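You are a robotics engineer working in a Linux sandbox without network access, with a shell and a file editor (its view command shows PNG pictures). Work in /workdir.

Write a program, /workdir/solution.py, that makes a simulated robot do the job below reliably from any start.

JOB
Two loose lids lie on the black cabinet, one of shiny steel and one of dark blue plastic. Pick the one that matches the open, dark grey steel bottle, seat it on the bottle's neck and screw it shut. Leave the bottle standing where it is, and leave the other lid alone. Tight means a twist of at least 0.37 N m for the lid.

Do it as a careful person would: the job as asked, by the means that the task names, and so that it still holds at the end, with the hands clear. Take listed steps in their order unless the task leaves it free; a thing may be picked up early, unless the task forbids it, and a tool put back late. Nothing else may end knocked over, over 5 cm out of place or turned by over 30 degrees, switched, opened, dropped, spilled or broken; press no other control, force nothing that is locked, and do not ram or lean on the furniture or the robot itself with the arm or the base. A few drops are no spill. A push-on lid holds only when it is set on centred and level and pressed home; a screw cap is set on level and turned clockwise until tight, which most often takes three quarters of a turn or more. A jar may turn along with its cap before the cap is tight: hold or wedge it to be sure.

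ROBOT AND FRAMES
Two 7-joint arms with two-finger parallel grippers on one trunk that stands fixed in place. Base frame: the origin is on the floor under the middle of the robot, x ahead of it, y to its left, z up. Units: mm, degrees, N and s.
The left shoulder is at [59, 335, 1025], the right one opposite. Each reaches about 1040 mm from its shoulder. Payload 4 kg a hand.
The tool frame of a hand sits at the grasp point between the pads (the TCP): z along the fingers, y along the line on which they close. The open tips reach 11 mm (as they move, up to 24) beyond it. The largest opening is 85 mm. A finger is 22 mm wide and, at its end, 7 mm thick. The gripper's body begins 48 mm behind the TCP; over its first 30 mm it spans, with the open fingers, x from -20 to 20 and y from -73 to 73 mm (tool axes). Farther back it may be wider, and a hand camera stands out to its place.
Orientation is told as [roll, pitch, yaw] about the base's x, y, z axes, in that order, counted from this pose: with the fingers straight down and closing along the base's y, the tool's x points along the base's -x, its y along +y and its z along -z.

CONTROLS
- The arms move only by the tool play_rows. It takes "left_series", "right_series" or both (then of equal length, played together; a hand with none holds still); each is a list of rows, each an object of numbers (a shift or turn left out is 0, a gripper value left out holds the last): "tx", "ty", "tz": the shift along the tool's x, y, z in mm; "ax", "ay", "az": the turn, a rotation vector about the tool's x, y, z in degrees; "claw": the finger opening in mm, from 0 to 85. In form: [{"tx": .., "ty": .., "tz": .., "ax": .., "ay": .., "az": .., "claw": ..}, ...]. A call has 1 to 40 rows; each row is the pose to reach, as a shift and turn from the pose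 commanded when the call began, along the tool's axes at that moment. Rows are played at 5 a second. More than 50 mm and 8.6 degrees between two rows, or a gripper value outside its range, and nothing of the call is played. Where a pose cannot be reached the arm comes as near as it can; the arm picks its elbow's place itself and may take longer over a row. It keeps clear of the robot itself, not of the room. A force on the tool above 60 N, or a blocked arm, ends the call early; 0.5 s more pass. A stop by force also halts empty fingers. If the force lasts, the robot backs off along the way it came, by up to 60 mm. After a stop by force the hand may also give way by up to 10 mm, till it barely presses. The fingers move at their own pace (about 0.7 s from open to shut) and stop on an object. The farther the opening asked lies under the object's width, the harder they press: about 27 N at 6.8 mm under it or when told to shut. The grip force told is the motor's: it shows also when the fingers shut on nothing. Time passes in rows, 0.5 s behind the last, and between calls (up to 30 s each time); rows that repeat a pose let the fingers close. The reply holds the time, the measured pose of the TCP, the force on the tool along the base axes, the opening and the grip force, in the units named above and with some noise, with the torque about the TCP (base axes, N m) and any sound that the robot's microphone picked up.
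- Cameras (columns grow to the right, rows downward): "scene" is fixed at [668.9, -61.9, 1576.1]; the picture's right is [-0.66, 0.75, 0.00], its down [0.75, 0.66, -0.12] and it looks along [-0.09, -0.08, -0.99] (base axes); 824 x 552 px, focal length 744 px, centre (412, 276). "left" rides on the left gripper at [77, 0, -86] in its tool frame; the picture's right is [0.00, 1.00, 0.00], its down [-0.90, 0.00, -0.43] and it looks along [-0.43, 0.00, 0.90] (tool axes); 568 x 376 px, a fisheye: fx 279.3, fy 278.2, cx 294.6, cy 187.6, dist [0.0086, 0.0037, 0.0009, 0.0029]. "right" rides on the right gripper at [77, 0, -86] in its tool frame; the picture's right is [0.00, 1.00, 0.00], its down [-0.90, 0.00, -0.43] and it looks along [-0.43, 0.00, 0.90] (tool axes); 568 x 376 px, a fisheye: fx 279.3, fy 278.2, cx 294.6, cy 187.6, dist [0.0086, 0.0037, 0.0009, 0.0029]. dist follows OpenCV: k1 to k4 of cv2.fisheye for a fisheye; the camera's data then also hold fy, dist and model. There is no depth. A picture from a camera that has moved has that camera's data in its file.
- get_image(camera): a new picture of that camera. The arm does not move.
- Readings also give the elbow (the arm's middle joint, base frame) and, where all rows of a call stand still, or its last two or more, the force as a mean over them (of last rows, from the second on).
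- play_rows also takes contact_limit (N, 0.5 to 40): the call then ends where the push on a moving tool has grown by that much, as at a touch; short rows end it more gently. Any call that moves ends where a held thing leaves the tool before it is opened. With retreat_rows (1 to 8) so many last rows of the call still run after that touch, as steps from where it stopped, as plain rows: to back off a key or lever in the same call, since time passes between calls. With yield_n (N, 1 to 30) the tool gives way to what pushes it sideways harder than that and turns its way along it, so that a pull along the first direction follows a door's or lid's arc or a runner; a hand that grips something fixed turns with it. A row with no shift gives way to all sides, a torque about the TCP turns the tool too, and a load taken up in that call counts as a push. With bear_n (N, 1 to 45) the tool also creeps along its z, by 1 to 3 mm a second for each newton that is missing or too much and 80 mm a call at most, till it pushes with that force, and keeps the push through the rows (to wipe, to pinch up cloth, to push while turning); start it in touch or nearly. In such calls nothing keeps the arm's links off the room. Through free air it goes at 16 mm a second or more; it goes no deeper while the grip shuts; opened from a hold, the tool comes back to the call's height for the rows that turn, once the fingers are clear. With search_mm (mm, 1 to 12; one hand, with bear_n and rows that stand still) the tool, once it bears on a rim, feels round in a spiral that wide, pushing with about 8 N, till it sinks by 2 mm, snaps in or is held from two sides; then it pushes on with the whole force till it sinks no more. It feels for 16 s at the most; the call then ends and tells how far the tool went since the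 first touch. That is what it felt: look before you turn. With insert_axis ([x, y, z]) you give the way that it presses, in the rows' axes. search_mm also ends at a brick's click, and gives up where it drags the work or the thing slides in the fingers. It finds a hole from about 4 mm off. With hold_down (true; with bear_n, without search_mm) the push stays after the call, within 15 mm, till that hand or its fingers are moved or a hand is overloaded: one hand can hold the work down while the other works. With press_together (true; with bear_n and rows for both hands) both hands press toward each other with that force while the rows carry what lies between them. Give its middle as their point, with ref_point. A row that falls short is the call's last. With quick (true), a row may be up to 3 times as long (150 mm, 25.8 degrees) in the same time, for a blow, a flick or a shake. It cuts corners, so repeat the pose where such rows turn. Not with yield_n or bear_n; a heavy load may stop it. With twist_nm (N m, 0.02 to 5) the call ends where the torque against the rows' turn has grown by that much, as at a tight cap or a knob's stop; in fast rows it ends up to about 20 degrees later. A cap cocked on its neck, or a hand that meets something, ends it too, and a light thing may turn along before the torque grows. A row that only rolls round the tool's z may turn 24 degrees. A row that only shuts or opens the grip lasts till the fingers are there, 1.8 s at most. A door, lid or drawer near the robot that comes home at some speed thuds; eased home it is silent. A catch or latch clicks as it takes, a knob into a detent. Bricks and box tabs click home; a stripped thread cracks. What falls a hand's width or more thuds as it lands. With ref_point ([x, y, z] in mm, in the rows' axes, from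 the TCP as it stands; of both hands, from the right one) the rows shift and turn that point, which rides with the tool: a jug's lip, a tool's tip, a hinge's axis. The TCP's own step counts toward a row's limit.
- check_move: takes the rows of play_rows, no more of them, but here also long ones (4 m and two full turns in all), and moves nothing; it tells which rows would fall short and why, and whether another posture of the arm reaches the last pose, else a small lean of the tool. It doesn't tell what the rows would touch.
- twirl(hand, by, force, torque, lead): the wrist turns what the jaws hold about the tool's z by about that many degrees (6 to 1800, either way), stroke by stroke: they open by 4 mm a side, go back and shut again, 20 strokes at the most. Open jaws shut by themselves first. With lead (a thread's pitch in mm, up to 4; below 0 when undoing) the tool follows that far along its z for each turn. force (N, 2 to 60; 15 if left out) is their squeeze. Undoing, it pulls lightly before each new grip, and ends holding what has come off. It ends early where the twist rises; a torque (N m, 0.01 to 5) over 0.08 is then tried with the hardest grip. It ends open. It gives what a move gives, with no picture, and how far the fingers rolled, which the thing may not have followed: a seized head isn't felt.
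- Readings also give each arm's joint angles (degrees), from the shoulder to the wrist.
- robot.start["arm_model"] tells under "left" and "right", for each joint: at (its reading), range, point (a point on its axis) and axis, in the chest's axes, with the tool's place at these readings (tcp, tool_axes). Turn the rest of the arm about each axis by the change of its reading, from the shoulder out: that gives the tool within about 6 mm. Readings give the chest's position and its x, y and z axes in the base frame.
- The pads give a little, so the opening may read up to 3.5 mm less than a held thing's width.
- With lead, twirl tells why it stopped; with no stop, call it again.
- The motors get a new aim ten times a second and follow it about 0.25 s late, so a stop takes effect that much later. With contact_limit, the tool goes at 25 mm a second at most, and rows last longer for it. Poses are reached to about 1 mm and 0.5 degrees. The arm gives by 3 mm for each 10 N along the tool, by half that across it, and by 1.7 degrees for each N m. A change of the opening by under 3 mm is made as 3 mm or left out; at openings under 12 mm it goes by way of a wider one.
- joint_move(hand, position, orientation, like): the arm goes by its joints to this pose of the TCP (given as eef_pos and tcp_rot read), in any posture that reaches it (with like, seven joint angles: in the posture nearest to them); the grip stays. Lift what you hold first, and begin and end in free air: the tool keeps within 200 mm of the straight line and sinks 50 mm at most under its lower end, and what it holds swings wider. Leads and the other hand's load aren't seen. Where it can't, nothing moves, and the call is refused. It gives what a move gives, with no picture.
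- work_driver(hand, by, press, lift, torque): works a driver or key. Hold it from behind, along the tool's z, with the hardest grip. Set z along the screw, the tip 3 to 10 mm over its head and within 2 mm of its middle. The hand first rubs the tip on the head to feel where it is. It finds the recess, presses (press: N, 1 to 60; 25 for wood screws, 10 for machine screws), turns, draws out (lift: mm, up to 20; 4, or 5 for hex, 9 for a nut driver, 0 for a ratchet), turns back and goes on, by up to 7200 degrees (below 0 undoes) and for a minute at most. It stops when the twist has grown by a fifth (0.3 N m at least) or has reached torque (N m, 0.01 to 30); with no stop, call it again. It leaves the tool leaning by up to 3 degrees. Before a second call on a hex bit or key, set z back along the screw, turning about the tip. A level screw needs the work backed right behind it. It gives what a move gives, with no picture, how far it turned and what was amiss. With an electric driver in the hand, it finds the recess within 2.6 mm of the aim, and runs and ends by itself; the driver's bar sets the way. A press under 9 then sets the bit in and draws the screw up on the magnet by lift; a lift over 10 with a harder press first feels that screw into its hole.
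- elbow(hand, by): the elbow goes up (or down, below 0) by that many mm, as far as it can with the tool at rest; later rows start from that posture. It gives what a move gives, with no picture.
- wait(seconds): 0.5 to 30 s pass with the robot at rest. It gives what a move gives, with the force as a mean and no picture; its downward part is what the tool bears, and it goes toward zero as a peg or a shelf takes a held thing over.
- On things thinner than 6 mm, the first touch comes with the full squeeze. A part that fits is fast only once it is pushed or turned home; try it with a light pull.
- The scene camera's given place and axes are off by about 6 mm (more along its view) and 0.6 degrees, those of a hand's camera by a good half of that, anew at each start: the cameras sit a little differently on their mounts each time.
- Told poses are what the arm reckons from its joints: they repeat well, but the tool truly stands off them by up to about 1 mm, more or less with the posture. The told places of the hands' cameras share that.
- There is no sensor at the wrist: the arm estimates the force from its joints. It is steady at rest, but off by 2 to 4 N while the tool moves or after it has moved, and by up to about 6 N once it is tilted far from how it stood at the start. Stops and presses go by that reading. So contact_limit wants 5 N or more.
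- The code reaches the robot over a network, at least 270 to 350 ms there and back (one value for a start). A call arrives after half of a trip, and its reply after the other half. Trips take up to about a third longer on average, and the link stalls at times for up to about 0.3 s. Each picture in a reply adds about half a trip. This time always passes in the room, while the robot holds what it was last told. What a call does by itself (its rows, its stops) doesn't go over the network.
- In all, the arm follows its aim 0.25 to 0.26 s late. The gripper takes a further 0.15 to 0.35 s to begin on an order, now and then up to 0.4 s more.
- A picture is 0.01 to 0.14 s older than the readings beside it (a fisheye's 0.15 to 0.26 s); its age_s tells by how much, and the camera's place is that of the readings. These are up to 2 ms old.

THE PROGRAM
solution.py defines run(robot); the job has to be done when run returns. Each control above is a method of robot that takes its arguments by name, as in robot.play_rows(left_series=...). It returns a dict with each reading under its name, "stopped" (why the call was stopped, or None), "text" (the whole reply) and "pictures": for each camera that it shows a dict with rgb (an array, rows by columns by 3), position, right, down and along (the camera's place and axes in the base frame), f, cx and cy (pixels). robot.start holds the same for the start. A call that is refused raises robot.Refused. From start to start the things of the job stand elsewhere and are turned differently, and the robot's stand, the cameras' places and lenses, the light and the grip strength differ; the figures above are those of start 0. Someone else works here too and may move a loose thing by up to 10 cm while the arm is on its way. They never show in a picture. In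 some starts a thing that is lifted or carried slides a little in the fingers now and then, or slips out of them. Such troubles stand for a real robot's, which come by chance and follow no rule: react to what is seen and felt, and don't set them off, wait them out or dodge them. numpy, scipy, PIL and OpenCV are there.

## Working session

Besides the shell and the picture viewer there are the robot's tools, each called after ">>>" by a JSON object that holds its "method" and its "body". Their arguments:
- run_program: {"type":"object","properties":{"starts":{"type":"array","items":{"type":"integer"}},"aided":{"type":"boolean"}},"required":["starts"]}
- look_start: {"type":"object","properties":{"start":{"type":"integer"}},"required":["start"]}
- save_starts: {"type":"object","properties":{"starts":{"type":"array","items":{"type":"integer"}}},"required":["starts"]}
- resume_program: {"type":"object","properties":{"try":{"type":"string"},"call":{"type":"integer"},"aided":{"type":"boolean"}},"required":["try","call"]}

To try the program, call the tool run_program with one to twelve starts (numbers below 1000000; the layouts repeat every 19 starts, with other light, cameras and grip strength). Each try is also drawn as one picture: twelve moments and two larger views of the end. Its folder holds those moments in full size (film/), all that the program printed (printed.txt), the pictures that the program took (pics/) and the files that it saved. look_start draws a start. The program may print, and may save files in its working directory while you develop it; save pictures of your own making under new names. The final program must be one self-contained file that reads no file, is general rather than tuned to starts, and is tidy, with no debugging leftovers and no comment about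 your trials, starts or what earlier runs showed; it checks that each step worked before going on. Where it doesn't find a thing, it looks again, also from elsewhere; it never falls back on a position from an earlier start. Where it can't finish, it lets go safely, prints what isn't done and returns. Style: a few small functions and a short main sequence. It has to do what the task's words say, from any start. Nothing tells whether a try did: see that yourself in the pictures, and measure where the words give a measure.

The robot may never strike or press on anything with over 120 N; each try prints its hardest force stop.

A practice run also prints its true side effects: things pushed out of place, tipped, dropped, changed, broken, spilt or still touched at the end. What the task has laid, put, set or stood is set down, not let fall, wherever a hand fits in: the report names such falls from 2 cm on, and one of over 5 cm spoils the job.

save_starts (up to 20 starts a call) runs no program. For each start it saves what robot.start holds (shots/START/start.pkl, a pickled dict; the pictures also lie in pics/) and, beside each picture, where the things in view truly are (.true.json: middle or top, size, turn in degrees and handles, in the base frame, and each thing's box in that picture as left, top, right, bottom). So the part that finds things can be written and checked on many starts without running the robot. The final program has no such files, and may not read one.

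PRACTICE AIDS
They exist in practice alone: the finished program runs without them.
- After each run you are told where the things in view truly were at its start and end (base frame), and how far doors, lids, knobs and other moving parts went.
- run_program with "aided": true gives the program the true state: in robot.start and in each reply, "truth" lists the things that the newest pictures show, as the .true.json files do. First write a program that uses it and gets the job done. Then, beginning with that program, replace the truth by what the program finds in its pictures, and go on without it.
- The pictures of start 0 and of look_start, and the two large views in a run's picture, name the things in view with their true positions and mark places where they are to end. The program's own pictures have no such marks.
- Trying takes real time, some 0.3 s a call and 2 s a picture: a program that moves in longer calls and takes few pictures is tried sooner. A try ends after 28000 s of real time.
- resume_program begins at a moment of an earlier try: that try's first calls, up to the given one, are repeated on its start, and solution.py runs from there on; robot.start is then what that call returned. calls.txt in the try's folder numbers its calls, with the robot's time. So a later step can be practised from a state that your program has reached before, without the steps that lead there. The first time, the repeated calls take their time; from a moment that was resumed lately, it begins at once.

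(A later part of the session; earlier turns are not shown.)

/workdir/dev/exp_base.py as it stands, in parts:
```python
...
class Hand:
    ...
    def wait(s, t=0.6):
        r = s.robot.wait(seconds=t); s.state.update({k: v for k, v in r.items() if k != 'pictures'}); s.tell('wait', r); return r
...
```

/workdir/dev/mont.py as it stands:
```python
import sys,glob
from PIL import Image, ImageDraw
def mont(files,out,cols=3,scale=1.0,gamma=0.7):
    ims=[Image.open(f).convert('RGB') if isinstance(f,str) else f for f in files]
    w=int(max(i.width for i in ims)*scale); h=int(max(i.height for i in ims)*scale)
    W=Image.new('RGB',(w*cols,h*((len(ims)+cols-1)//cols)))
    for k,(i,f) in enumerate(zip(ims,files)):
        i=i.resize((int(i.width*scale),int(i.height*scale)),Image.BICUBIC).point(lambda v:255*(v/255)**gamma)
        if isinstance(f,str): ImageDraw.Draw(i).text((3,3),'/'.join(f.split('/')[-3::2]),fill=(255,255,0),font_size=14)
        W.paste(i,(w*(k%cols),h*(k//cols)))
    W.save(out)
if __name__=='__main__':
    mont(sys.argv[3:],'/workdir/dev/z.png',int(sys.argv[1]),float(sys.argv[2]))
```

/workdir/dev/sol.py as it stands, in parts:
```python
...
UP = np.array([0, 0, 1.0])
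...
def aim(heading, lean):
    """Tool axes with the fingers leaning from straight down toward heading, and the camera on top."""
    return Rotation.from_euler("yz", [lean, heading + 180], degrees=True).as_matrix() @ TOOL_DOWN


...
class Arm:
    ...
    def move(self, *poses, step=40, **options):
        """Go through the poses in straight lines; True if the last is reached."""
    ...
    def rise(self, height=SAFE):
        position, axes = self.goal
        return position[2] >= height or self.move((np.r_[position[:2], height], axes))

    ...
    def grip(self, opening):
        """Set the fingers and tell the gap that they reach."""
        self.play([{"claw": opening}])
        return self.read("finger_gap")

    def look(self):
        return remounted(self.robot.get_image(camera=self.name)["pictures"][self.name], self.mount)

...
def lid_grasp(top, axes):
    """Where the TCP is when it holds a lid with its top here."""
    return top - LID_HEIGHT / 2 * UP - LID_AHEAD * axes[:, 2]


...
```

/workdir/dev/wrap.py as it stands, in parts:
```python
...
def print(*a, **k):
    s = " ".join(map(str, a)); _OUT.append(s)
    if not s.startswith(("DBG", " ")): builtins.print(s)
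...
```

```bash
cd /workdir; cut -c1-250 runs/015_start1/trace.txt | sed -E 's/ r\[[^]]*\]//; s/ q\[[^]]*\]//; s/ste\[[^ ]* [^ ]* [^ ]*//'; python3 dev/mont.py 3 0.8 $(ls runs/015_start1/pics/*right.png | tail -6)
```

```text
    1 72s _run/grip r p[641.8, 8.8, 610.6] F[-1.0, -0.4, -0.4] g37.3/17.9
    2 75s _run/move r p[616.2, -5.3, 849.5] F[0.4, -0.2, -1.2] g34.3/0.1 !! ['heard: thud', 'stopped in row 11 (right hand): the held thing left the tool; the commanded pose is now the measured one'
    3 _run/look pic0  lid[722, 30, 594]y-82t180
    4 _run/look pic1  lid[722, 30, 594]y-82t180
    5 _run/look pic2  lid[722, 30, 594]y-82t180
    6 _run/look pic3  lid[722, 30, 594]y-82t180
    7 _run/look pic4  lid[722, 30, 594]y-82t180
    8 80s _run r p[616.4, -5.4, 849.5] F[0.5, -0.3, -1.7] g34.3/0.2
    9 _run/look pic5  lid[722, 30, 594]y-82t180
```

View /workdir/dev/z.png

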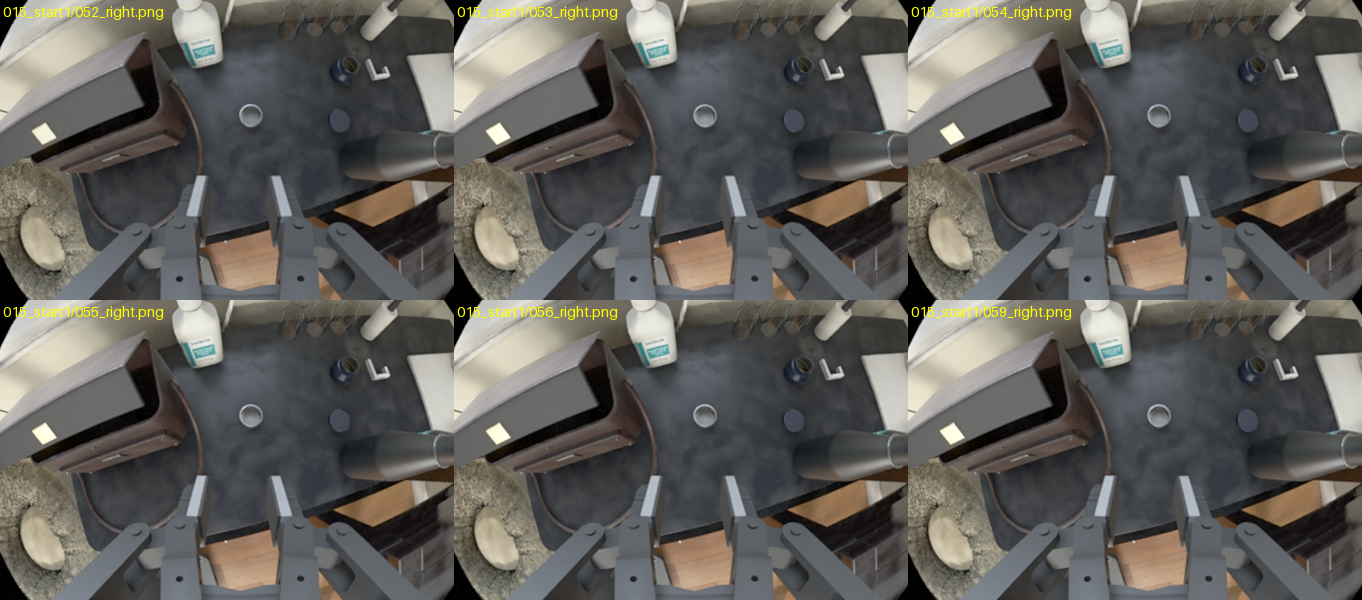

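```bash
cd /workdir; cat > dev/exp_slip.py <<'E'


def _run(robot):
    arm = Arm(robot, "right"); arm.mount = np.array([-0.23, -1.24, -2.11, 0.01, -0.51, 0.01])
    lid = np.array([650, 14, 608.])
    for lean, claw in VARIANTS:
        R = aim(31, lean); p = lid_grasp(lid, R)
        arm.grip(54); arm.move((p * (1, 1, 0) + 900 * UP, R)); arm.move((p + 40 * UP, R)); arm.move((p, R), step=8, contact_limit=10)
        arm.grip(claw)
        ok = arm.move((p + 320 * UP, R), step=25)
        if ok:
            arm.look(); arm.move((p + 320 * UP + (60, -100, 0), R), step=25); arm.move((p + 320 * UP, R), step=25); arm.look()
            arm.move((p + 30 * UP, R), step=25); arm.move((p, R), step=5, contact_limit=6); arm.grip(54); arm.rise()
        robot.wait(seconds=1)
        t = [t for t in robot.get_image(camera='right')['truth'] if t.get('size') == [38, 38, 28]]
        print(lean, claw, ok, [(a['centre'], a['tilt']) for a in t])
        if not t or t[0]['tilt'] > 10: break
        lid = np.r_[t[0]['centre'][:2], 608.]
E
(cat dev/sol.py dev/wrap.py dev/exp_slip.py; echo "VARIANTS=[(0,35),(0,35),(0,35)]") > solution.py
```

```text
(no output)
```

>>> {"method": "resume_program", "body": {"try": "013_start1", "call": 34, "aided": true}}

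```text
start 1: the program ran to its end; ended at 114 s after 32 calls; force stops 0; side effects: flask/cap on the floor; picture: runs/016_start1/film.png
truly, at the start (base frame, mm): steel bottle middle [760.0, -177.0, 701.0], turned -141.0 degrees; filament printer power switch middle [520.0, -449.0, 741.0], turned to -0.0 degrees (shut 0.0, open 36.0); filament printer home button middle [498.0, -483.0, 737.0], slid to -0.0 (shut 0.0, open 2.0); print head middle [716.0, -573.0, 990.0], slid to 0.0 (shut 0.0, open 240.0); printer second feed tube middle [636.0, -615.0, 1096.0]; filament printer load button middle [476.0, -505.0, 737.0], slid to -0.0 (shut 0.0, open 2.0); filament printer unload button middle [454.0, -527.0, 737.0], slid to -0.0 (shut 0.0, open 2.0); leather camera bag flap middle [598.0, 223.0, 784.0], turned to 41.8 degrees (shut 0.0, open 120.0); filament printer file button middle [432.0, -549.0, 737.0], slid to -0.0 (shut 0.0, open 2.0); build plate middle [548.0, -618.0, 784.0], turned -135.0 degrees; heated bed middle [555.0, -625.0, 777.0], slid to 0.0 (shut 0.0, open 170.0); filament printer print button middle [410.0, -571.0, 737.0], slid to -0.0 (shut 0.0, open 2.0); filament printer stop button middle [388.0, -593.0, 737.0], slid to -0.0 (shut 0.0, open 2.0); printer gantry middle [627.0, -735.0, 993.0], slid to 0.1 (shut 0.0, open 139.0); spray bottle trigger middle [869.0, -296.0, 800.0], turned to -0.0 degrees (shut 0.0, open 20.0); filament printer middle [594.0, -685.0, 1007.0], turned -135.0 degrees
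truly, at the end (base frame, mm): steel bottle middle [760.0, -177.0, 701.0], turned -141.0 degrees; leather camera bag flap middle [598.0, 223.0, 784.0], turned to 41.8 degrees (shut 0.0, open 120.0); lid middle [792.0, 170.0, 741.0], turned -45.0 degrees; rubbing alcohol bottle middle [792.0, 170.0, 663.0], turned -45.0 degrees; leather camera bag middle [598.0, 223.0, 655.0], turned -43.0 degrees; camera bag strap middle [525.0, 154.0, 604.0]; top c piano key middle [374.0, 624.0, 803.0], turned to -0.0 degrees (shut 0.0, open 3.0); upper b piano key middle [354.0, 636.0, 803.0], turned to -0.0 degrees (shut 0.0, open 3.0); lid middle [805.0, -114.0, 586.0], turned -45.0 degrees; earbud middle [539.0, 578.0, 779.0], turned -73.0 degrees; spray bottle trigger middle [869.0, -296.0, 800.0], turned to -0.0 degrees (shut 0.0, open 20.0); earbud middle [511.0, 605.0, 779.0], turned -59.0 degrees; upper a piano key middle [331.0, 648.0, 802.0], turned to -0.0 degrees (shut 0.0, open 3.0); small glass jar middle [921.0, 56.0, 634.0], turned -45.0 degrees; air conditioner louver middle [945.0, 280.0, 1055.0], slid to 0.0 (shut 0.0, open 30.0); upper a sharp piano key middle [370.0, 670.0, 806.0], turned to -0.0 degrees (shut 0.0, open 3.0)
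truly, parts that move: filament printer power switch turns from 0 (shut) to 36 (open) degrees: -0 at the start, -0 to -0 on the way, -0 at the end; filament printer home button slides from 0 (shut) to 2 (open) mm: -0 at the start, -0 to -0 on the way, -0 at the end; print head slides from 0 (shut) to 240 (open) mm: 0 at the start, 0 to 0 on the way, 0 at the end; filament printer load button slides from 0 (shut) to 2 (open) mm: -0 at the start, -0 to -0 on the way, -0 at the end; filament printer unload button slides from 0 (shut) to 2 (open) mm: -0 at the start, -0 to -0 on the way, -0 at the end; leather camera bag flap turns from 0 (shut) to 120 (open) degrees: 41.8 at the start, 41.8 to 41.8 on the way, 41.8 at the end; filament printer file button slides from 0 (shut) to 2 (open) mm: -0 at the start, -0 to -0 on the way, -0 at the end; heated bed slides from 0 (shut) to 170 (open) mm: 0 at the start, 0 to 0 on the way, 0 at the end
0 35 True [([650.0, 14.0, 594.0], 0)]
0 35 True []
```

```bash
cd /workdir; grep -E "!!|pic" runs/016_start1/trace.txt | cut -c1-200 | sed -E 's/ r\[[^]]*\]//; s/ q\[[^]]*\]//; s/ste\[[^ ]* [^ ]* [^ ]*//'
```

```text
    7 _run/look pic0  lid[649, 12, 902]y-47t0
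   10 _run/look pic1  lid[649, 13, 902]y-47t0
   12 77s _run/move r p[650.3, 14.5, 624.7] F[0.6, -0.2, -0.8] g37.3/19.6 !! ["stopped in row 7 (right hand): the force on the tool changed by as muc
   16 _run pic2  lid[650, 14, 594]y-47t0
   23 _run/look pic3  lid[649, 12, 914]y-47t0
   25 101s _run/move r p[656.1, 1.4, 932.1] F[-0.6, -0.5, -0.2] g34.8/0.0 !! ['heard: thud', 'stopped in row 5 (right hand): the held thing left the t
   26 _run/look pic4 
   27 105s _run/move r p[651.2, 13.3, 641.4] F[-0.6, -0.6, 0.0] g34.8/0.1 !! ['heard: thud, thud']
   32 _run pic5 
```

```bash
cd /workdir && cat dev/sol.py
```

```text
"""Put the steel lid on the open steel bottle and screw it tight.

One hand, the turner, surveys the cabinet with its camera, picks the lid up and sets it on the neck.
The other hand then holds the bottle while the turner screws the lid down, stroke by stroke.
Units are mm, degrees, N and N m, in the base frame. A pose is (position, matrix of the tool's axes).
"""
from collections import namedtuple

import cv2
import numpy as np
from scipy import ndimage
from scipy.optimize import least_squares
from scipy.spatial.distance import cdist
from scipy.spatial.transform import Rotation

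# The job
CABINET = 580                    # height of the cabinet's top
LID_WIDTH, LID_HEIGHT = 38, 28
BOTTLE = ((36, 700), (26, 746), (19, 793), (16, 823))  # outline: (radius, height)
RIM = BOTTLE[-1][1]
SEATED = RIM + 7                 # top of the lid where it lies loose on the neck
TIGHT = 0.37

# The robot
UP = np.array([0, 0, 1.0])
TOOL_DOWN = np.diag([-1.0, 1, -1])  # the tool's axes at roll = pitch = yaw = 0
CAMERA = np.array([77, 0, -86.0])   # hand camera in the tool frame
WRIST, REACH = 310, 700             # from the wrist to the TCP; from the shoulder to the wrist, with a margin
SAFE = 930                          # a TCP this high passes over all that stands on the cabinet
TOUCH = 8                           # a push that ends a careful move
LID_OPEN, LID_AHEAD = 54, 18        # opening round the lid; how far its middle lies beyond the TCP
HOLD_HEIGHT, HOLD_LEAN = 706, 62    # where and how the bottle is held
STROKE = 60


class Failed(Exception):
    """The job can't go on."""


# ---------------------------------------------------------------- pictures

# A round thing seen from above: its contrast pattern, its edge's radius, and +1 if that edge brightens outward.
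Mark = namedtuple("Mark", "name contrast radius sign")
LID = Mark("steel lid", lambda ring: ring(0, 8, 15).min(0) - ring(23, 26).max(0), 18.8, -1)
NECK = Mark("bottle's neck", lambda ring: ring(14, 15, 16).max(0) - ring(0, 5, 10).max(0), 14.25, 1)


def project(pic, points):
    """Column and row at which the picture shows these points."""
    d = points - np.asarray(pic["position"])
    x, y, z = d @ pic["right"], d @ pic["down"], d @ pic["along"]
    if pic.get("model") == "fisheye":
        r = np.hypot(x, y) + 1e-9
        angle = np.arctan2(r, z)
        scale = angle * np.polyval([*pic["dist"][::-1], 1], angle ** 2) / r
    else:
        scale = 1 / np.maximum(z, 1e-6)
    return np.array([pic["cx"] + pic["f"] * x * scale, pic["cy"] + pic.get("fy", pic["f"]) * y * scale])


def sample(pic, image, points):
    """The image's values at a 2-D array of points; NaN outside it."""
    return cv2.remap(np.float32(image), *np.float32(project(pic, points)), cv2.INTER_LINEAR, borderValue=np.nan)


def level_grid(centre, span, step=1.0):
    x, y = np.mgrid[-span:span + step / 2:step, -span:span + step / 2:step]
    return centre + np.dstack([x, y, 0 * x])


def compass(count):
    """Level unit vectors all round."""
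    a = np.arange(count) * 2 * np.pi / count
    return np.c_[np.cos(a), np.sin(a), 0 * a]


def spot(pic, mark, near, span):
    """The place within span of near, at its height, that looks most like the mark, and its contrast."""
    grid = level_grid(near, span + 26)
    plan = np.log(sample(pic, pic["rgb"].min(2), grid) + 15)
    contrasts = [mark.contrast(lambda *radii: np.array([np.roll(plan, np.int32(np.rint(-r * way[:2])), (0, 1)) for r in radii]))
                 for way in compass(20)]
    weakest = np.sort(np.nan_to_num(contrasts, nan=-1), 0)[1:8].mean(0)
    score = cv2.GaussianBlur(weakest, (0, 0), 1)[26:-26, 26:-26]
    return grid[26:-26, 26:-26].reshape(-1, 3)[score.argmax()], score.max()


def fit_circle(pic, mark, centre, reach=3):
    """Centre and radius of the mark's edge within reach of centre, and the share of the edge that lies on it."""
    ways, radius = compass(72), mark.radius
    offsets = np.arange(-2 * reach, 2 * reach + 0.05, 0.1)
    trials = np.mgrid[-1:1:13j, -1:1:13j, -0.4:0.4:7j].reshape(3, -1).T
    for scale in (reach, reach / 3, reach / 10):
        rays = np.nan_to_num(sample(pic, pic["rgb"].min(2), centre + ways[:, None] * (radius + offsets)[:, None]))
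        edges = ndimage.gaussian_filter1d(mark.sign * rays, 4, order=1, mode="nearest")
        edges /= edges.max(1, keepdims=True).clip(0.3)
        crossings = np.searchsorted(offsets, scale * (trials[:, :2] @ ways[:, :2].T + trials[:, 2:]) - 0.05)
        votes = edges[np.arange(len(ways)), crossings].clip(0)
        best = votes.sum(1).argmax()
        centre, radius = centre + scale * trials[best] * (1, 1, 0), radius + scale * trials[best, 2]
    return centre, radius, np.mean(votes[best] > 0.4)


def find(pic, mark, near, span, contrast=0.45, misfit=0.9):
    """The mark's centre within span of near, at its height, or None."""
    rough, score = spot(pic, mark, near, span)
    centre, radius, share = fit_circle(pic, mark, rough)
    return centre if score > contrast and share > 0.6 and abs(radius - mark.radius) < misfit else None


def remounted(pic, mount):
    """The picture with its camera shifted and turned by the six numbers of mount."""
    axes = np.column_stack([pic["right"], pic["down"], pic["along"]])
    right, down, along = (axes @ Rotation.from_rotvec(mount[3:], degrees=True).as_matrix()).T
    return dict(pic, position=pic["position"] + axes @ mount[:3], right=right, down=down, along=along)


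def calibrate(tracks):
    """The camera mount at which each track's sightings, (picture, point) of one thing, agree best."""
    def misfit(v):
        pixels = [project(remounted(pic, v[:6]), np.r_[place, point[2]]) - project(pic, point)
                  for place, track in zip(v[6:].reshape(-1, 2), tracks) for pic, point in track]
        return np.r_[v[:3] / 3.5, v[3:6] / 0.35, np.ravel(pixels) / 0.5]
    guess = np.r_[np.zeros(6), np.ravel([track[-1][1][:2] for track in tracks])]
    return least_squares(misfit, guess, loss="soft_l1").x[:6]


def relief(pics, centre):
    """Top points of what stands round centre, found as the heights at which the pictures agree."""
    def blur(image, sigma=2):
        return cv2.GaussianBlur(np.float32(image), (0, 0), sigma)

    images = [np.log(pic["rgb"].mean(2) + 25) for pic in pics]
    images = [blur(image, 0.7) - blur(image, 3) for image in images]
    for pic, image in zip(pics, images):
        image[int(pic["cy"]) + 45:] = np.nan  # the fingers
    heights, scores = np.arange(CABINET - 40, SAFE - 40, 6.0), []
    for height in heights:
        grid = level_grid(np.r_[centre[:2], height], 350, 2.5)
        views = np.array([sample(pic, image, grid) for pic, image in zip(pics, images)])
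        count = blur(np.isfinite(views).sum(0))
        views = np.array([view / np.sqrt(blur(view ** 2) + 0.015 ** 2) for view in np.nan_to_num(views)])
        scores.append(blur(views.sum(0) ** 2 - (views ** 2).sum(0)) / np.maximum(count * (count - 1), 24))
    grid[..., 2] = heights[np.argmax(scores, 0)]
    patches = ndimage.label((np.max(scores, 0) > 0.38) & (grid[..., 2] > CABINET + 15))[0]
    solid = (patches > 0) & (np.bincount(patches.ravel())[patches] > 25)
    return grid[::2, ::2][solid[::2, ::2]]


# ---------------------------------------------------------------- arms

def aim(heading, lean):
    """Tool axes with the fingers leaning from straight down toward heading, and the camera on top."""
    return Rotation.from_euler("yz", [lean, heading + 180], degrees=True).as_matrix() @ TOOL_DOWN


def apart(a, b):
    return np.linalg.norm((a - b)[..., :2], axis=-1)


class Arm:
    def __init__(self, robot, name):
        self.robot, self.name, self.side = robot, name, 1 if name == "left" else -1
        self.shoulder = np.array([59, 335 * self.side, 1025])
        self.mount = np.zeros(6)
        self.reply = robot.start
        self.goal = self.pose()  # the commanded pose, from which rows count
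        self.way_in = None       # poses from the safe height down to the last grasp

    def read(self, key):
        return np.array(self.reply[f"{self.name}_{key}"], float)

    def pose(self):
        return self.read("eef_pos"), Rotation.from_euler("xyz", self.read("tcp_rot"), degrees=True).as_matrix() @ TOOL_DOWN

    def play(self, rows, **options):
        self.reply = self.robot.play_rows(**{self.name + "_series": rows}, **options)

    def move(self, *poses, step=40, **options):
        """Go through the poses in straight lines; True if the last is reached."""
        origin, frame = position, axes = self.goal
        rows = []
        for to, to_axes in poses:
            turn = Rotation.from_matrix(axes.T @ to_axes).as_rotvec(degrees=True)
            count = int(max(np.linalg.norm(to - position) / step, np.linalg.norm(turn) / 8)) + 1
            for part in np.arange(1, count + 1) / count:
                turned = Rotation.from_matrix(frame.T @ axes) * Rotation.from_rotvec(turn * part, degrees=True)
                row = np.r_[frame.T @ (position + (to - position) * part - origin), turned.as_rotvec(degrees=True)]
                rows.append(dict(zip(("tx", "ty", "tz", "ax", "ay", "az"), row.tolist())))
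            position, axes = to, to_axes
        self.play(rows, **options)
        now, now_axes = self.pose()
        turned = Rotation.from_matrix(axes.T @ now_axes).magnitude() < np.radians(4)
        reached = turned and not self.reply["stopped"] and np.linalg.norm(now - position) < 8
        self.goal = position if reached else now, axes if turned else now_axes
        return reached

    def rise(self, height=SAFE):
        position, axes = self.goal
        return position[2] >= height or self.move((np.r_[position[:2], height], axes))

    def swing(self, position, axes, like):
        """Go by the joints, into the posture nearest to like."""
        angles = Rotation.from_matrix(axes @ TOOL_DOWN).as_euler("xyz", degrees=True)
        self.reply = self.robot.joint_move(hand=self.name, position=list(position), orientation=angles.tolist(), like=like)
        self.goal = np.array(position, float), axes

    def grip(self, opening):
        """Set the fingers and tell the gap that they reach."""
        self.play([{"claw": opening}])
        return self.read("finger_gap")

    def look(self):
        return remounted(self.robot.get_image(camera=self.name)["pictures"][self.name], self.mount)

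    def heading(self, point):
        return np.degrees(np.arctan2(*(point - self.shoulder)[1::-1]))

    def reaches(self, position, axes):
        return np.linalg.norm(position - WRIST * axes[:, 2] - self.shoulder) < REACH

    def lean(self, point, turn=0):
        """The least lean at which the TCP reaches the point, turned that far from the arm's own heading."""
        return next((lean for lean in range(20, 52) if self.reaches(point, aim(self.heading(point) + turn, lean))), 52)

    def view(self, camera, turn=0):
        """A picture from that camera position."""
        axes = aim(self.heading(camera) + turn, self.lean(camera - 110 * UP, turn))
        self.move((camera - axes @ CAMERA, axes))
        return self.look()

    def locate(self, mark, near, height=1060, **limits):
        """Find the mark from above: near where it last was, then from other places and farther afield."""
        self.rise()
        for shift, span in (((-50, 0), 130), ((-90, 90), 200), ((-90, -90), 200), ((30, 0), 260), ((-170, 0), 260)):
            found = find(self.view(np.r_[near[:2] + shift, height]), mark, near, span, **limits)
            if found is not None:
                return found
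        raise Failed(f"the {mark.name} is not to be seen")


# ---------------------------------------------------------------- ways in

def hand_shape(opening):
    """Balls (x, y, z, radius) in the tool frame that make up the fingers, knuckles, camera and wrist."""
    y, tip = opening / 2, 31 - 0.28 * opening
    half = [(7, y + 3, tip, 4), (-7, y + 3, tip, 4), (0, y + 3, -8, 9), (0, y + 8, -28, 14), (0, 43 + y / 4, -52, 20),
            (0, 43 + y / 4, -70, 20), (0, 15, -68, 20), (77, 5, -100, 28), (65, 25, -178, 28)]
    wrist = [(0, 0, z, 38 if z > -150 else 47) for z in range(-115, -360, -35)]
    return np.vstack([half, np.multiply(half, (1, -1, 1, 1)), wrist])


def crowding(opening, axes, path, obstacles):
    """How much of the obstacles, each solid from its top point down, comes close to a hand that follows the path."""
    shape = hand_shape(opening)
    stations = np.vstack([np.linspace(a, b, 7) for a, b in zip(path, path[1:])])
    balls = (stations[:, None] + shape[:, :3] @ axes.T).reshape(-1, 3)
    gaps = np.hypot(cdist(balls[:, :2], obstacles[:, :2]), np.maximum(balls[:, 2:] - obstacles[:, 2], 0))
    gaps = (gaps - np.tile(shape[:, 3], len(stations))[:, None]).min(0)
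    return np.exp(-np.maximum(gaps, 0) / 6).sum()


def way_in(grasp, axes, run):
    """Path down from the safe height and then along the fingers, for the last run, to the grasp."""
    standoff = grasp - run * axes[:, 2]
    return [np.r_[standoff[:2], SAFE], standoff, grasp]


def lid_grasp(top, axes):
    """Where the TCP is when it holds a lid with its top here."""
    return top - LID_HEIGHT / 2 * UP - LID_AHEAD * axes[:, 2]


def plan_pick(arm, lid, neck, room, tried):
    """Heading, lean and path that keep the hand clearest; the lean must also do for the way to the neck."""
    bottle = [np.r_[neck[:2], height] + radius * compass(100) for radius, height in BOTTLE]
    obstacles = np.vstack([room[apart(room, lid) < 260], *bottle])
    least, plans = arm.lean(neck + 40 * UP), []
    for turn in range(-90, 91, 10):
        for lean in range(least, max(least, 45) + 1, 10):
            heading = arm.heading(lid) + turn
            axes = aim(heading, lean)
            path = way_in(lid_grasp(lid, axes), axes, 60)
            if all(arm.reaches(point, axes) for point in path) and all(abs(heading - h) > 15 for h in tried):
                cost = crowding(LID_OPEN, axes, path, obstacles) + (turn / 90) ** 2 + abs(lean - least - 10) / 100
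                plans.append((cost, heading, lean, path))
    if not plans:
        raise Failed("there is no free way to the lid")
    return min(plans, key=lambda plan: plan[0])[1:]


def hold_axes(heading):
    """Tool axes for holding the bottle, with the camera underneath, clear of the other hand."""
    return aim(heading, HOLD_LEAN) * (-1, -1, 1)


def plan_hold(arm, top, room, tried):
    """Heading and path to the bottle's body that keep the hand clearest."""
    obstacles, plans = room[apart(room, top) < 420], []
    for turn in range(-25, 61, 5):
        heading = arm.heading(top) - arm.side * turn
        axes = hold_axes(heading)
        path = way_in(np.r_[top[:2], HOLD_HEIGHT], axes, 80)
        if all(arm.reaches(point, axes) for point in path) and all(abs(heading - h) > 8 for h in tried):
            plans.append((crowding(85, axes, path, obstacles) + ((turn - 5) / 40) ** 2, heading, path))
    if not plans:
        raise Failed("there is no free way to hold the bottle")
    return min(plans, key=lambda plan: plan[0])[1:]


# ---------------------------------------------------------------- steps

def park(arm):
    arm.rise()
    arm.swing((400, 340 * arm.side, 1060), TOOL_DOWN, like=[-40, 15, -50, 100, 10, 75, 160])


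def glance(robot, arms):
    """Rough places of the lid and the neck from the scene camera; the middle of the reach for what it doesn't show."""
    middles = np.array([[700, 0, CABINET + LID_HEIGHT], [700, 0, RIM]], float)
    for attempt in range(2):
        pic = robot.get_image(camera="scene")["pictures"]["scene"]
        places = [find(pic, mark, middle, 250, misfit=2) for mark, middle in zip((LID, NECK), middles)]
        if attempt or all(place is not None for place in places):
            return [middle if place is None else place for place, middle in zip(places, middles)]
        for arm in arms:
            park(arm)


def survey(arm, lid, neck):
    """Look the place over, set the hand camera's mount right, and tell lid, neck and the obstacles round them."""
    arm.grip(85)
    arm.swing((480, 120 * arm.side, 1000), aim(-15 * arm.side, 25), like=[24, 10, -8, 110, 14, 36, -26])
    middle = np.r_[(lid + neck)[:2] / 2, 1070]
    shifts = [(x, y * (-1) ** k * arm.side, 0) for k, x in enumerate((-210, -110, -10)) for y in (110, 10, -90)]
    pics = [arm.view(middle + shift) for shift in shifts]
    neck = arm.locate(NECK, neck)
    pics += [arm.view(neck + (-30, 0, 190), turn) for turn in (-40, 40)]
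    tracks = []
    for mark, near in ((LID, lid), (NECK, neck)):
        track = [(pic, point) for pic in pics if (point := find(pic, mark, near, 130)) is not None]
        if track:
            usual = max((point for _, point in track), key=lambda a: sum(apart(a, b) < 12 for _, b in track))
            tracks.append([(pic, point) for pic, point in track if apart(point, usual) < 12])
    if tracks:
        arm.mount = calibrate(tracks)
    room = relief([remounted(pic, arm.mount) for pic in pics], middle - (40, 0, 0))
    return neck, room[(apart(room, lid) > 45) & (apart(room, neck) > 50)]


def holds(arm, width):
    return abs(arm.read("finger_gap") - (width - 1.5)) < 3.5


def approach(arm, path, axes):
    """Go carefully down the path to its standoff; True if nothing was in the way."""
    arm.way_in = [(point, axes) for point in path]
    return arm.move(arm.way_in[0]) and arm.move(arm.way_in[1], contact_limit=TOUCH)


def let_go(arm, opening):
    """Open the fingers, back off along them and go up."""
    arm.grip(opening)
    position, axes = arm.goal
    if arm.way_in and position[2] < arm.way_in[1][0][2]:
        arm.move(arm.way_in[1], step=15)
    arm.rise()


def pick_lid(arm, lid, neck, room):
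    """Take the lid and lift it; tell the lean of the grasp and where lid and neck were."""
    tried = []
    for _ in range(6):
        neck, lid = arm.locate(NECK, neck), arm.locate(LID, lid)
        heading, lean, path = plan_pick(arm, lid, neck, room, tried)
        axes = aim(heading, lean)
        arm.grip(LID_OPEN)
        if not approach(arm, path, axes):
            tried.append(heading)
        elif (seen := find(arm.look(), LID, lid, 8, contrast=0.2, misfit=1.5)) is not None:
            if not arm.move((lid_grasp(seen, axes), axes), step=5, contact_limit=TOUCH):
                tried.append(heading)
            elif arm.grip(0) and holds(arm, LID_WIDTH):
                arm.move(*arm.way_in[1::-1], step=25)
                return lean, seen, neck
        let_go(arm, LID_OPEN)
    raise Failed("the lid could not be picked up")


def put_back(arm):
    """Set the lid down where it was picked up, if it is still in the hand."""
    if holds(arm, LID_WIDTH):
        arm.rise()
        arm.move(arm.way_in[0])
        if arm.move(arm.way_in[1], contact_limit=TOUCH):
            position, axes = arm.way_in[2]
            arm.move((position + 20 * UP, axes), (position - 2 * UP, axes), step=3, contact_limit=TOUCH - 2)
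    let_go(arm, LID_OPEN)


def lid_in_hand(arm, pic):
    """From the TCP to the middle of the held lid's top, as the picture shows it; None if it doesn't."""
    position, axes = arm.pose()
    centre, radius, share = fit_circle(pic, LID, 2 * position - lid_grasp(position, axes), reach=6)
    top = pic["position"] + (centre - pic["position"]) * (LID.radius - 0.2) / radius
    print("DBG inhand", (top - (2 * position - lid_grasp(position, axes))).round(1), round(radius, 2), round(share, 2))
    return top - position if share > 0.5 else None


def lower_lid(arm, seat, axes, feel):
    """Lower the TCP to seat, feeling round for the neck if asked to; True if the lid has gone on."""
    target = seat
    arm.move((np.r_[seat[:2], arm.goal[0][2]], axes), (seat + 34 * UP, axes), step=15)
    for height, options in ((26, {}), (-1, {"contact_limit": TOUCH - 2})):
        target = target + (seat - arm.pose()[0]) * (0.8, 0.8, 0) * (height > 0)
        arm.move((target + height * UP, axes), step=2, **options)
    print("DBG seat", (arm.pose()[0] - seat).round(1))
    if feel and arm.pose()[0][2] > seat[2] + 5:
        arm.play([{}] * 5, bear_n=8, search_mm=4, insert_axis=(-axes[2]).tolist())
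        arm.goal = arm.pose()[0], axes
        print("DBG search", (arm.pose()[0] - seat).round(1))
    return arm.pose()[0][2] < seat[2] + 10


def seat_lid(arm, lean, neck):
    """Set the held lid on the neck and let go of it; tell where its top is, or None if it isn't on."""
    for attempt in range(6):
        axes = aim(arm.heading(neck), lean)
        hover = lid_grasp(neck + 70 * UP, axes) - 70 * aim(arm.heading(neck), 0)[:, 0]
        arm.rise(hover[2])
        arm.move((hover, axes), step=25)
        pic = arm.look()
        offset = lid_in_hand(arm, pic)
        if offset is None or not holds(arm, LID_WIDTH):
            return None
        seen = find(pic, NECK, neck, 130)
        if seen is None:
            neck = arm.locate(NECK, neck)
        elif apart(seen, neck) > 10:
            neck = seen
        elif lower_lid(arm, np.r_[seen[:2], SEATED] - offset, axes, feel=attempt > 1) and holds(arm, LID_WIDTH):
            let_go(arm, LID_OPEN)
            return np.r_[seen[:2], SEATED]
    return None


def hold_bottle(holder, turner, top, room):
    """Close the holder round the bottle's body, watched by the turner's camera; tell where the lid's top is."""
    tried = []
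    holder.grip(85)
    holder.swing((580, 230 * holder.side, 1020), hold_axes(-12 * holder.side), like=[20, 45, 10, 125, 0, -40, 160])
    for _ in range(5):
        top = turner.locate(LID, top, height=1140, contrast=0.2, misfit=1.5)
        heading, path = plan_hold(holder, top, room, tried)
        if not approach(holder, path, hold_axes(heading)):
            tried.append(heading)
        elif (seen := find(turner.look(), LID, top, 3, contrast=0.1, misfit=1.5)) is not None and apart(seen, top) < 2:
            if not holder.move(holder.way_in[2], step=5, contact_limit=TOUCH - 2):
                tried.append(heading)
            elif holder.grip(0) and holds(holder, 2 * BOTTLE[0][0]):
                return top
        let_go(holder, 85)
    raise Failed("the bottle could not be held")


def screw_tight(turner, holder, top):
    """Turn the lid clockwise in strokes until two in a row end with the twist of a tight lid."""
    def twist():
        return (turner.reply[turner.name + "_torque"][2] - turner.reply[holder.name + "_torque"][2]) / 2

    own, lean = turner.heading(top), turner.lean(top, STROKE / 2)
    top = find(turner.view(top + (-20, 0, 190)), LID, top, 10, contrast=0.1, misfit=1.5)
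    if top is None:
        raise Failed("the lid is not on the neck")
    arc = [aim(heading, lean) for heading in own + np.linspace(STROKE / 2, -STROKE / 2, 9)]
    start = lid_grasp(top, arc[0])
    turner.move((start + 60 * UP, arc[0]))
    if not turner.move((start, arc[0]), step=5, contact_limit=TOUCH):
        raise Failed("the fingers don't get round the lid")
    twists = [0]
    for stroke in range(1, 25):
        if not (turner.grip(0) and holds(turner, LID_WIDTH) and holds(holder, 2 * BOTTLE[0][0])):
            raise Failed("the lid or the bottle is not held")
        poses = [(lid_grasp(top - min(0.5 * stroke, 3.5) * UP, axes), axes) for axes in arc]
        turner.move(*poses[1:])
        loaded = twist()
        turner.grip(LID_OPEN - 6)
        twists.append(loaded - twist())
        if min(twists[-2:]) > TIGHT:
            print("DBG twists", np.round(twists[1:], 2), "lean", lean)
            return
        turner.move(*poses[-2::-1])
    print("DBG twists", np.round(twists[1:], 2))
    raise Failed("the lid does not get tight")


def bring_lid(arm, lid, neck, room):
    """Pick the lid up and seat it, afresh if it is lost or won't go on; tell where its top is."""
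    for _ in range(5):
        lean, lid, neck = pick_lid(arm, lid, neck, room)
        try:
            top = seat_lid(arm, lean, neck)
        finally:
            put_back(arm)
        if top is not None:
            return top
    raise Failed("the lid could not be seated on the neck")


def run(robot):
    left, right = Arm(robot, "left"), Arm(robot, "right")
    lid, neck = glance(robot, (left, right))
    turner, holder = (right, left) if neck[1] < -90 else (left, right)
    try:
        park(holder)
        neck, room = survey(turner, lid, neck)
        top = bring_lid(turner, lid, neck, room)
        top = hold_bottle(holder, turner, top, room)
        screw_tight(turner, holder, top)
        print("Done: the lid is screwed tight.")
    except (Failed, robot.Refused) as trouble:
        print(f"Not done, the bottle is not shut tight: {trouble}.")
    let_go(turner, LID_OPEN)
    turner.rise(1030)
    let_go(holder, 85)
    turner.look()
```

```bash
cd /workdir && cat dev/wrap.py; cat dev/sum.sh; ls; ls dev; ls runs 2>/dev/null | tail -30
```

```text
# ---- development wrapper
import pickle, traceback, builtins, time as _time
_run, _LOG, _OUT = run, [], []
def print(*a, **k):
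    s = " ".join(map(str, a)); _OUT.append(s)
    if not s.startswith(("DBG", " ")): builtins.print(s)
class _Proxy:
    def __init__(s, robot): s._r, s.start, s.Refused, s.n, s.last = robot, robot.start, robot.Refused, 0, robot.start
    def __getattr__(s, name):
        def call(**k):
            import sys
            f = sys._getframe(1); names = []
            while f and f.f_code.co_name != 'run': names.append(f.f_code.co_name); f = f.f_back
            r = getattr(s._r, name)(**k); s.n += 1
            who = '/'.join(n for n in names[::-1] if n not in ('play', '<listcomp>'))
            if name == 'get_image':
                tr = [t for t in r.get('truth', []) if t['name'] == 'steel bottle' or t.get('size') == [38, 38, 28]]
                _LOG.append((who, k['camera'], {a: b for a, b in s.last.items() if a not in ('pictures', 'text', 'truth', 'arm_model')}, r['pictures'][k['camera']], tr))
                _OUT.append(f"  {s.n:3d} {who} pic{len(_LOG)-1} " + ' '.join(f"{t['name'][:3]}{[round(c) for c in t['centre']]}y{t['yaw']:.0f}t{t['tilt']}" for t in tr))
            elif 'left_eef_pos' in r:
                s.last = r
                h = k.get('hand') or ('left' if 'left_series' in k else 'right')
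                extra = [l for l in r['text'].split('\n') if not l.startswith(('time', 'left_', 'right_', 'chest', 'right joints', 'left joints'))]
                _OUT.append(f"  {s.n:3d} {r['time']:.0f}s {who} {h[0]} p{r[h+'_eef_pos']} r{[round(a,1) for a in r[h+'_tcp_rot']]} F{r[h+'_wrist_force']} g{r[h+'_finger_gap']}/{r[h+'_gripper_force']} q{[round(a) for a in r[h+'_joint angles']]}" + (f" !! {extra}" if extra else ''))
            return r
        return call
def _spy(name, show):
    f = globals()[name]
    def g(*a, **k):
        t = _time.process_time(); r = f(*a, **k); _OUT.append(f"DBG {name} {show(a, r)} ({_time.process_time()-t:.1f}s)"); _SAVE.setdefault(name, []).append(r); return r
    globals()[name] = g
_SAVE = {}
_spy('calibrate', lambda a, r: f"{[len(t) for t in a[0]]} {r.round(2)}")
_spy('relief', lambda a, r: len(r))
_spy('plan_pick', lambda a, r: f"lid{a[1].round(1)} neck{a[2].round(1)} heading {r[0]:.0f} lean {r[1]}")
_spy('plan_hold', lambda a, r: f"top{a[1].round(1)} heading {r[0]:.0f}")
def run(robot):
    try: _run(_Proxy(robot))
    except Exception: s = traceback.format_exc(); _OUT.append(s); builtins.print(s[-300:])
    finally:
        open('trace.txt', 'w').write('\n'.join(_OUT) + '\n'); pickle.dump((_LOG, _SAVE), open('log.pkl', 'wb'))
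#!/bin/bash
# summary of runs with the given prefix
for d in $(ls -d /workdir/runs/$1_start* | sort -V); do echo "== $(basename $d)"; grep -E "^DBG (cal|plan|inh|seat|search|twist|note)|!!|^Not|^Trace|Error" $d/trace.txt | sed -E 's/^DBG //; s/ \([0-9.]+s\)//; s/ r\[.* !! / !! /; s/ +/ /g' | cut -c1-${2:-150}; done
dev
pics
runs
shots
solution.py
start0
__pycache__
cam.py
common.py
det.py
exp_base.py
exp_slip.py
exp_survey.py
exp_tol.py
exp_tol2.py
kin.py
lay.py
m0.png
m1.png
m2.png
mont.py
per.py
room.py
sol.py
sum.sh
t1.py
t2.py
t3.py
t4.py
t5.py
t6.py
t7.py
t8.py
wrap.py
z.png
002_start0
003_start0
004_start0
005_start0
006_start0
007_start0
008_start1
008_start11
008_start12
008_start9
009_start1
009_start12
009_start9
010_start0
010_start12
011_start12
012_start12
013_start1
013_start11
013_start4
013_start9
014_start1
015_start1
016_start1
```

```bash
cd /workdir && cat dev/sol.py dev/wrap.py > solution.py
```

```text
(no output)
```

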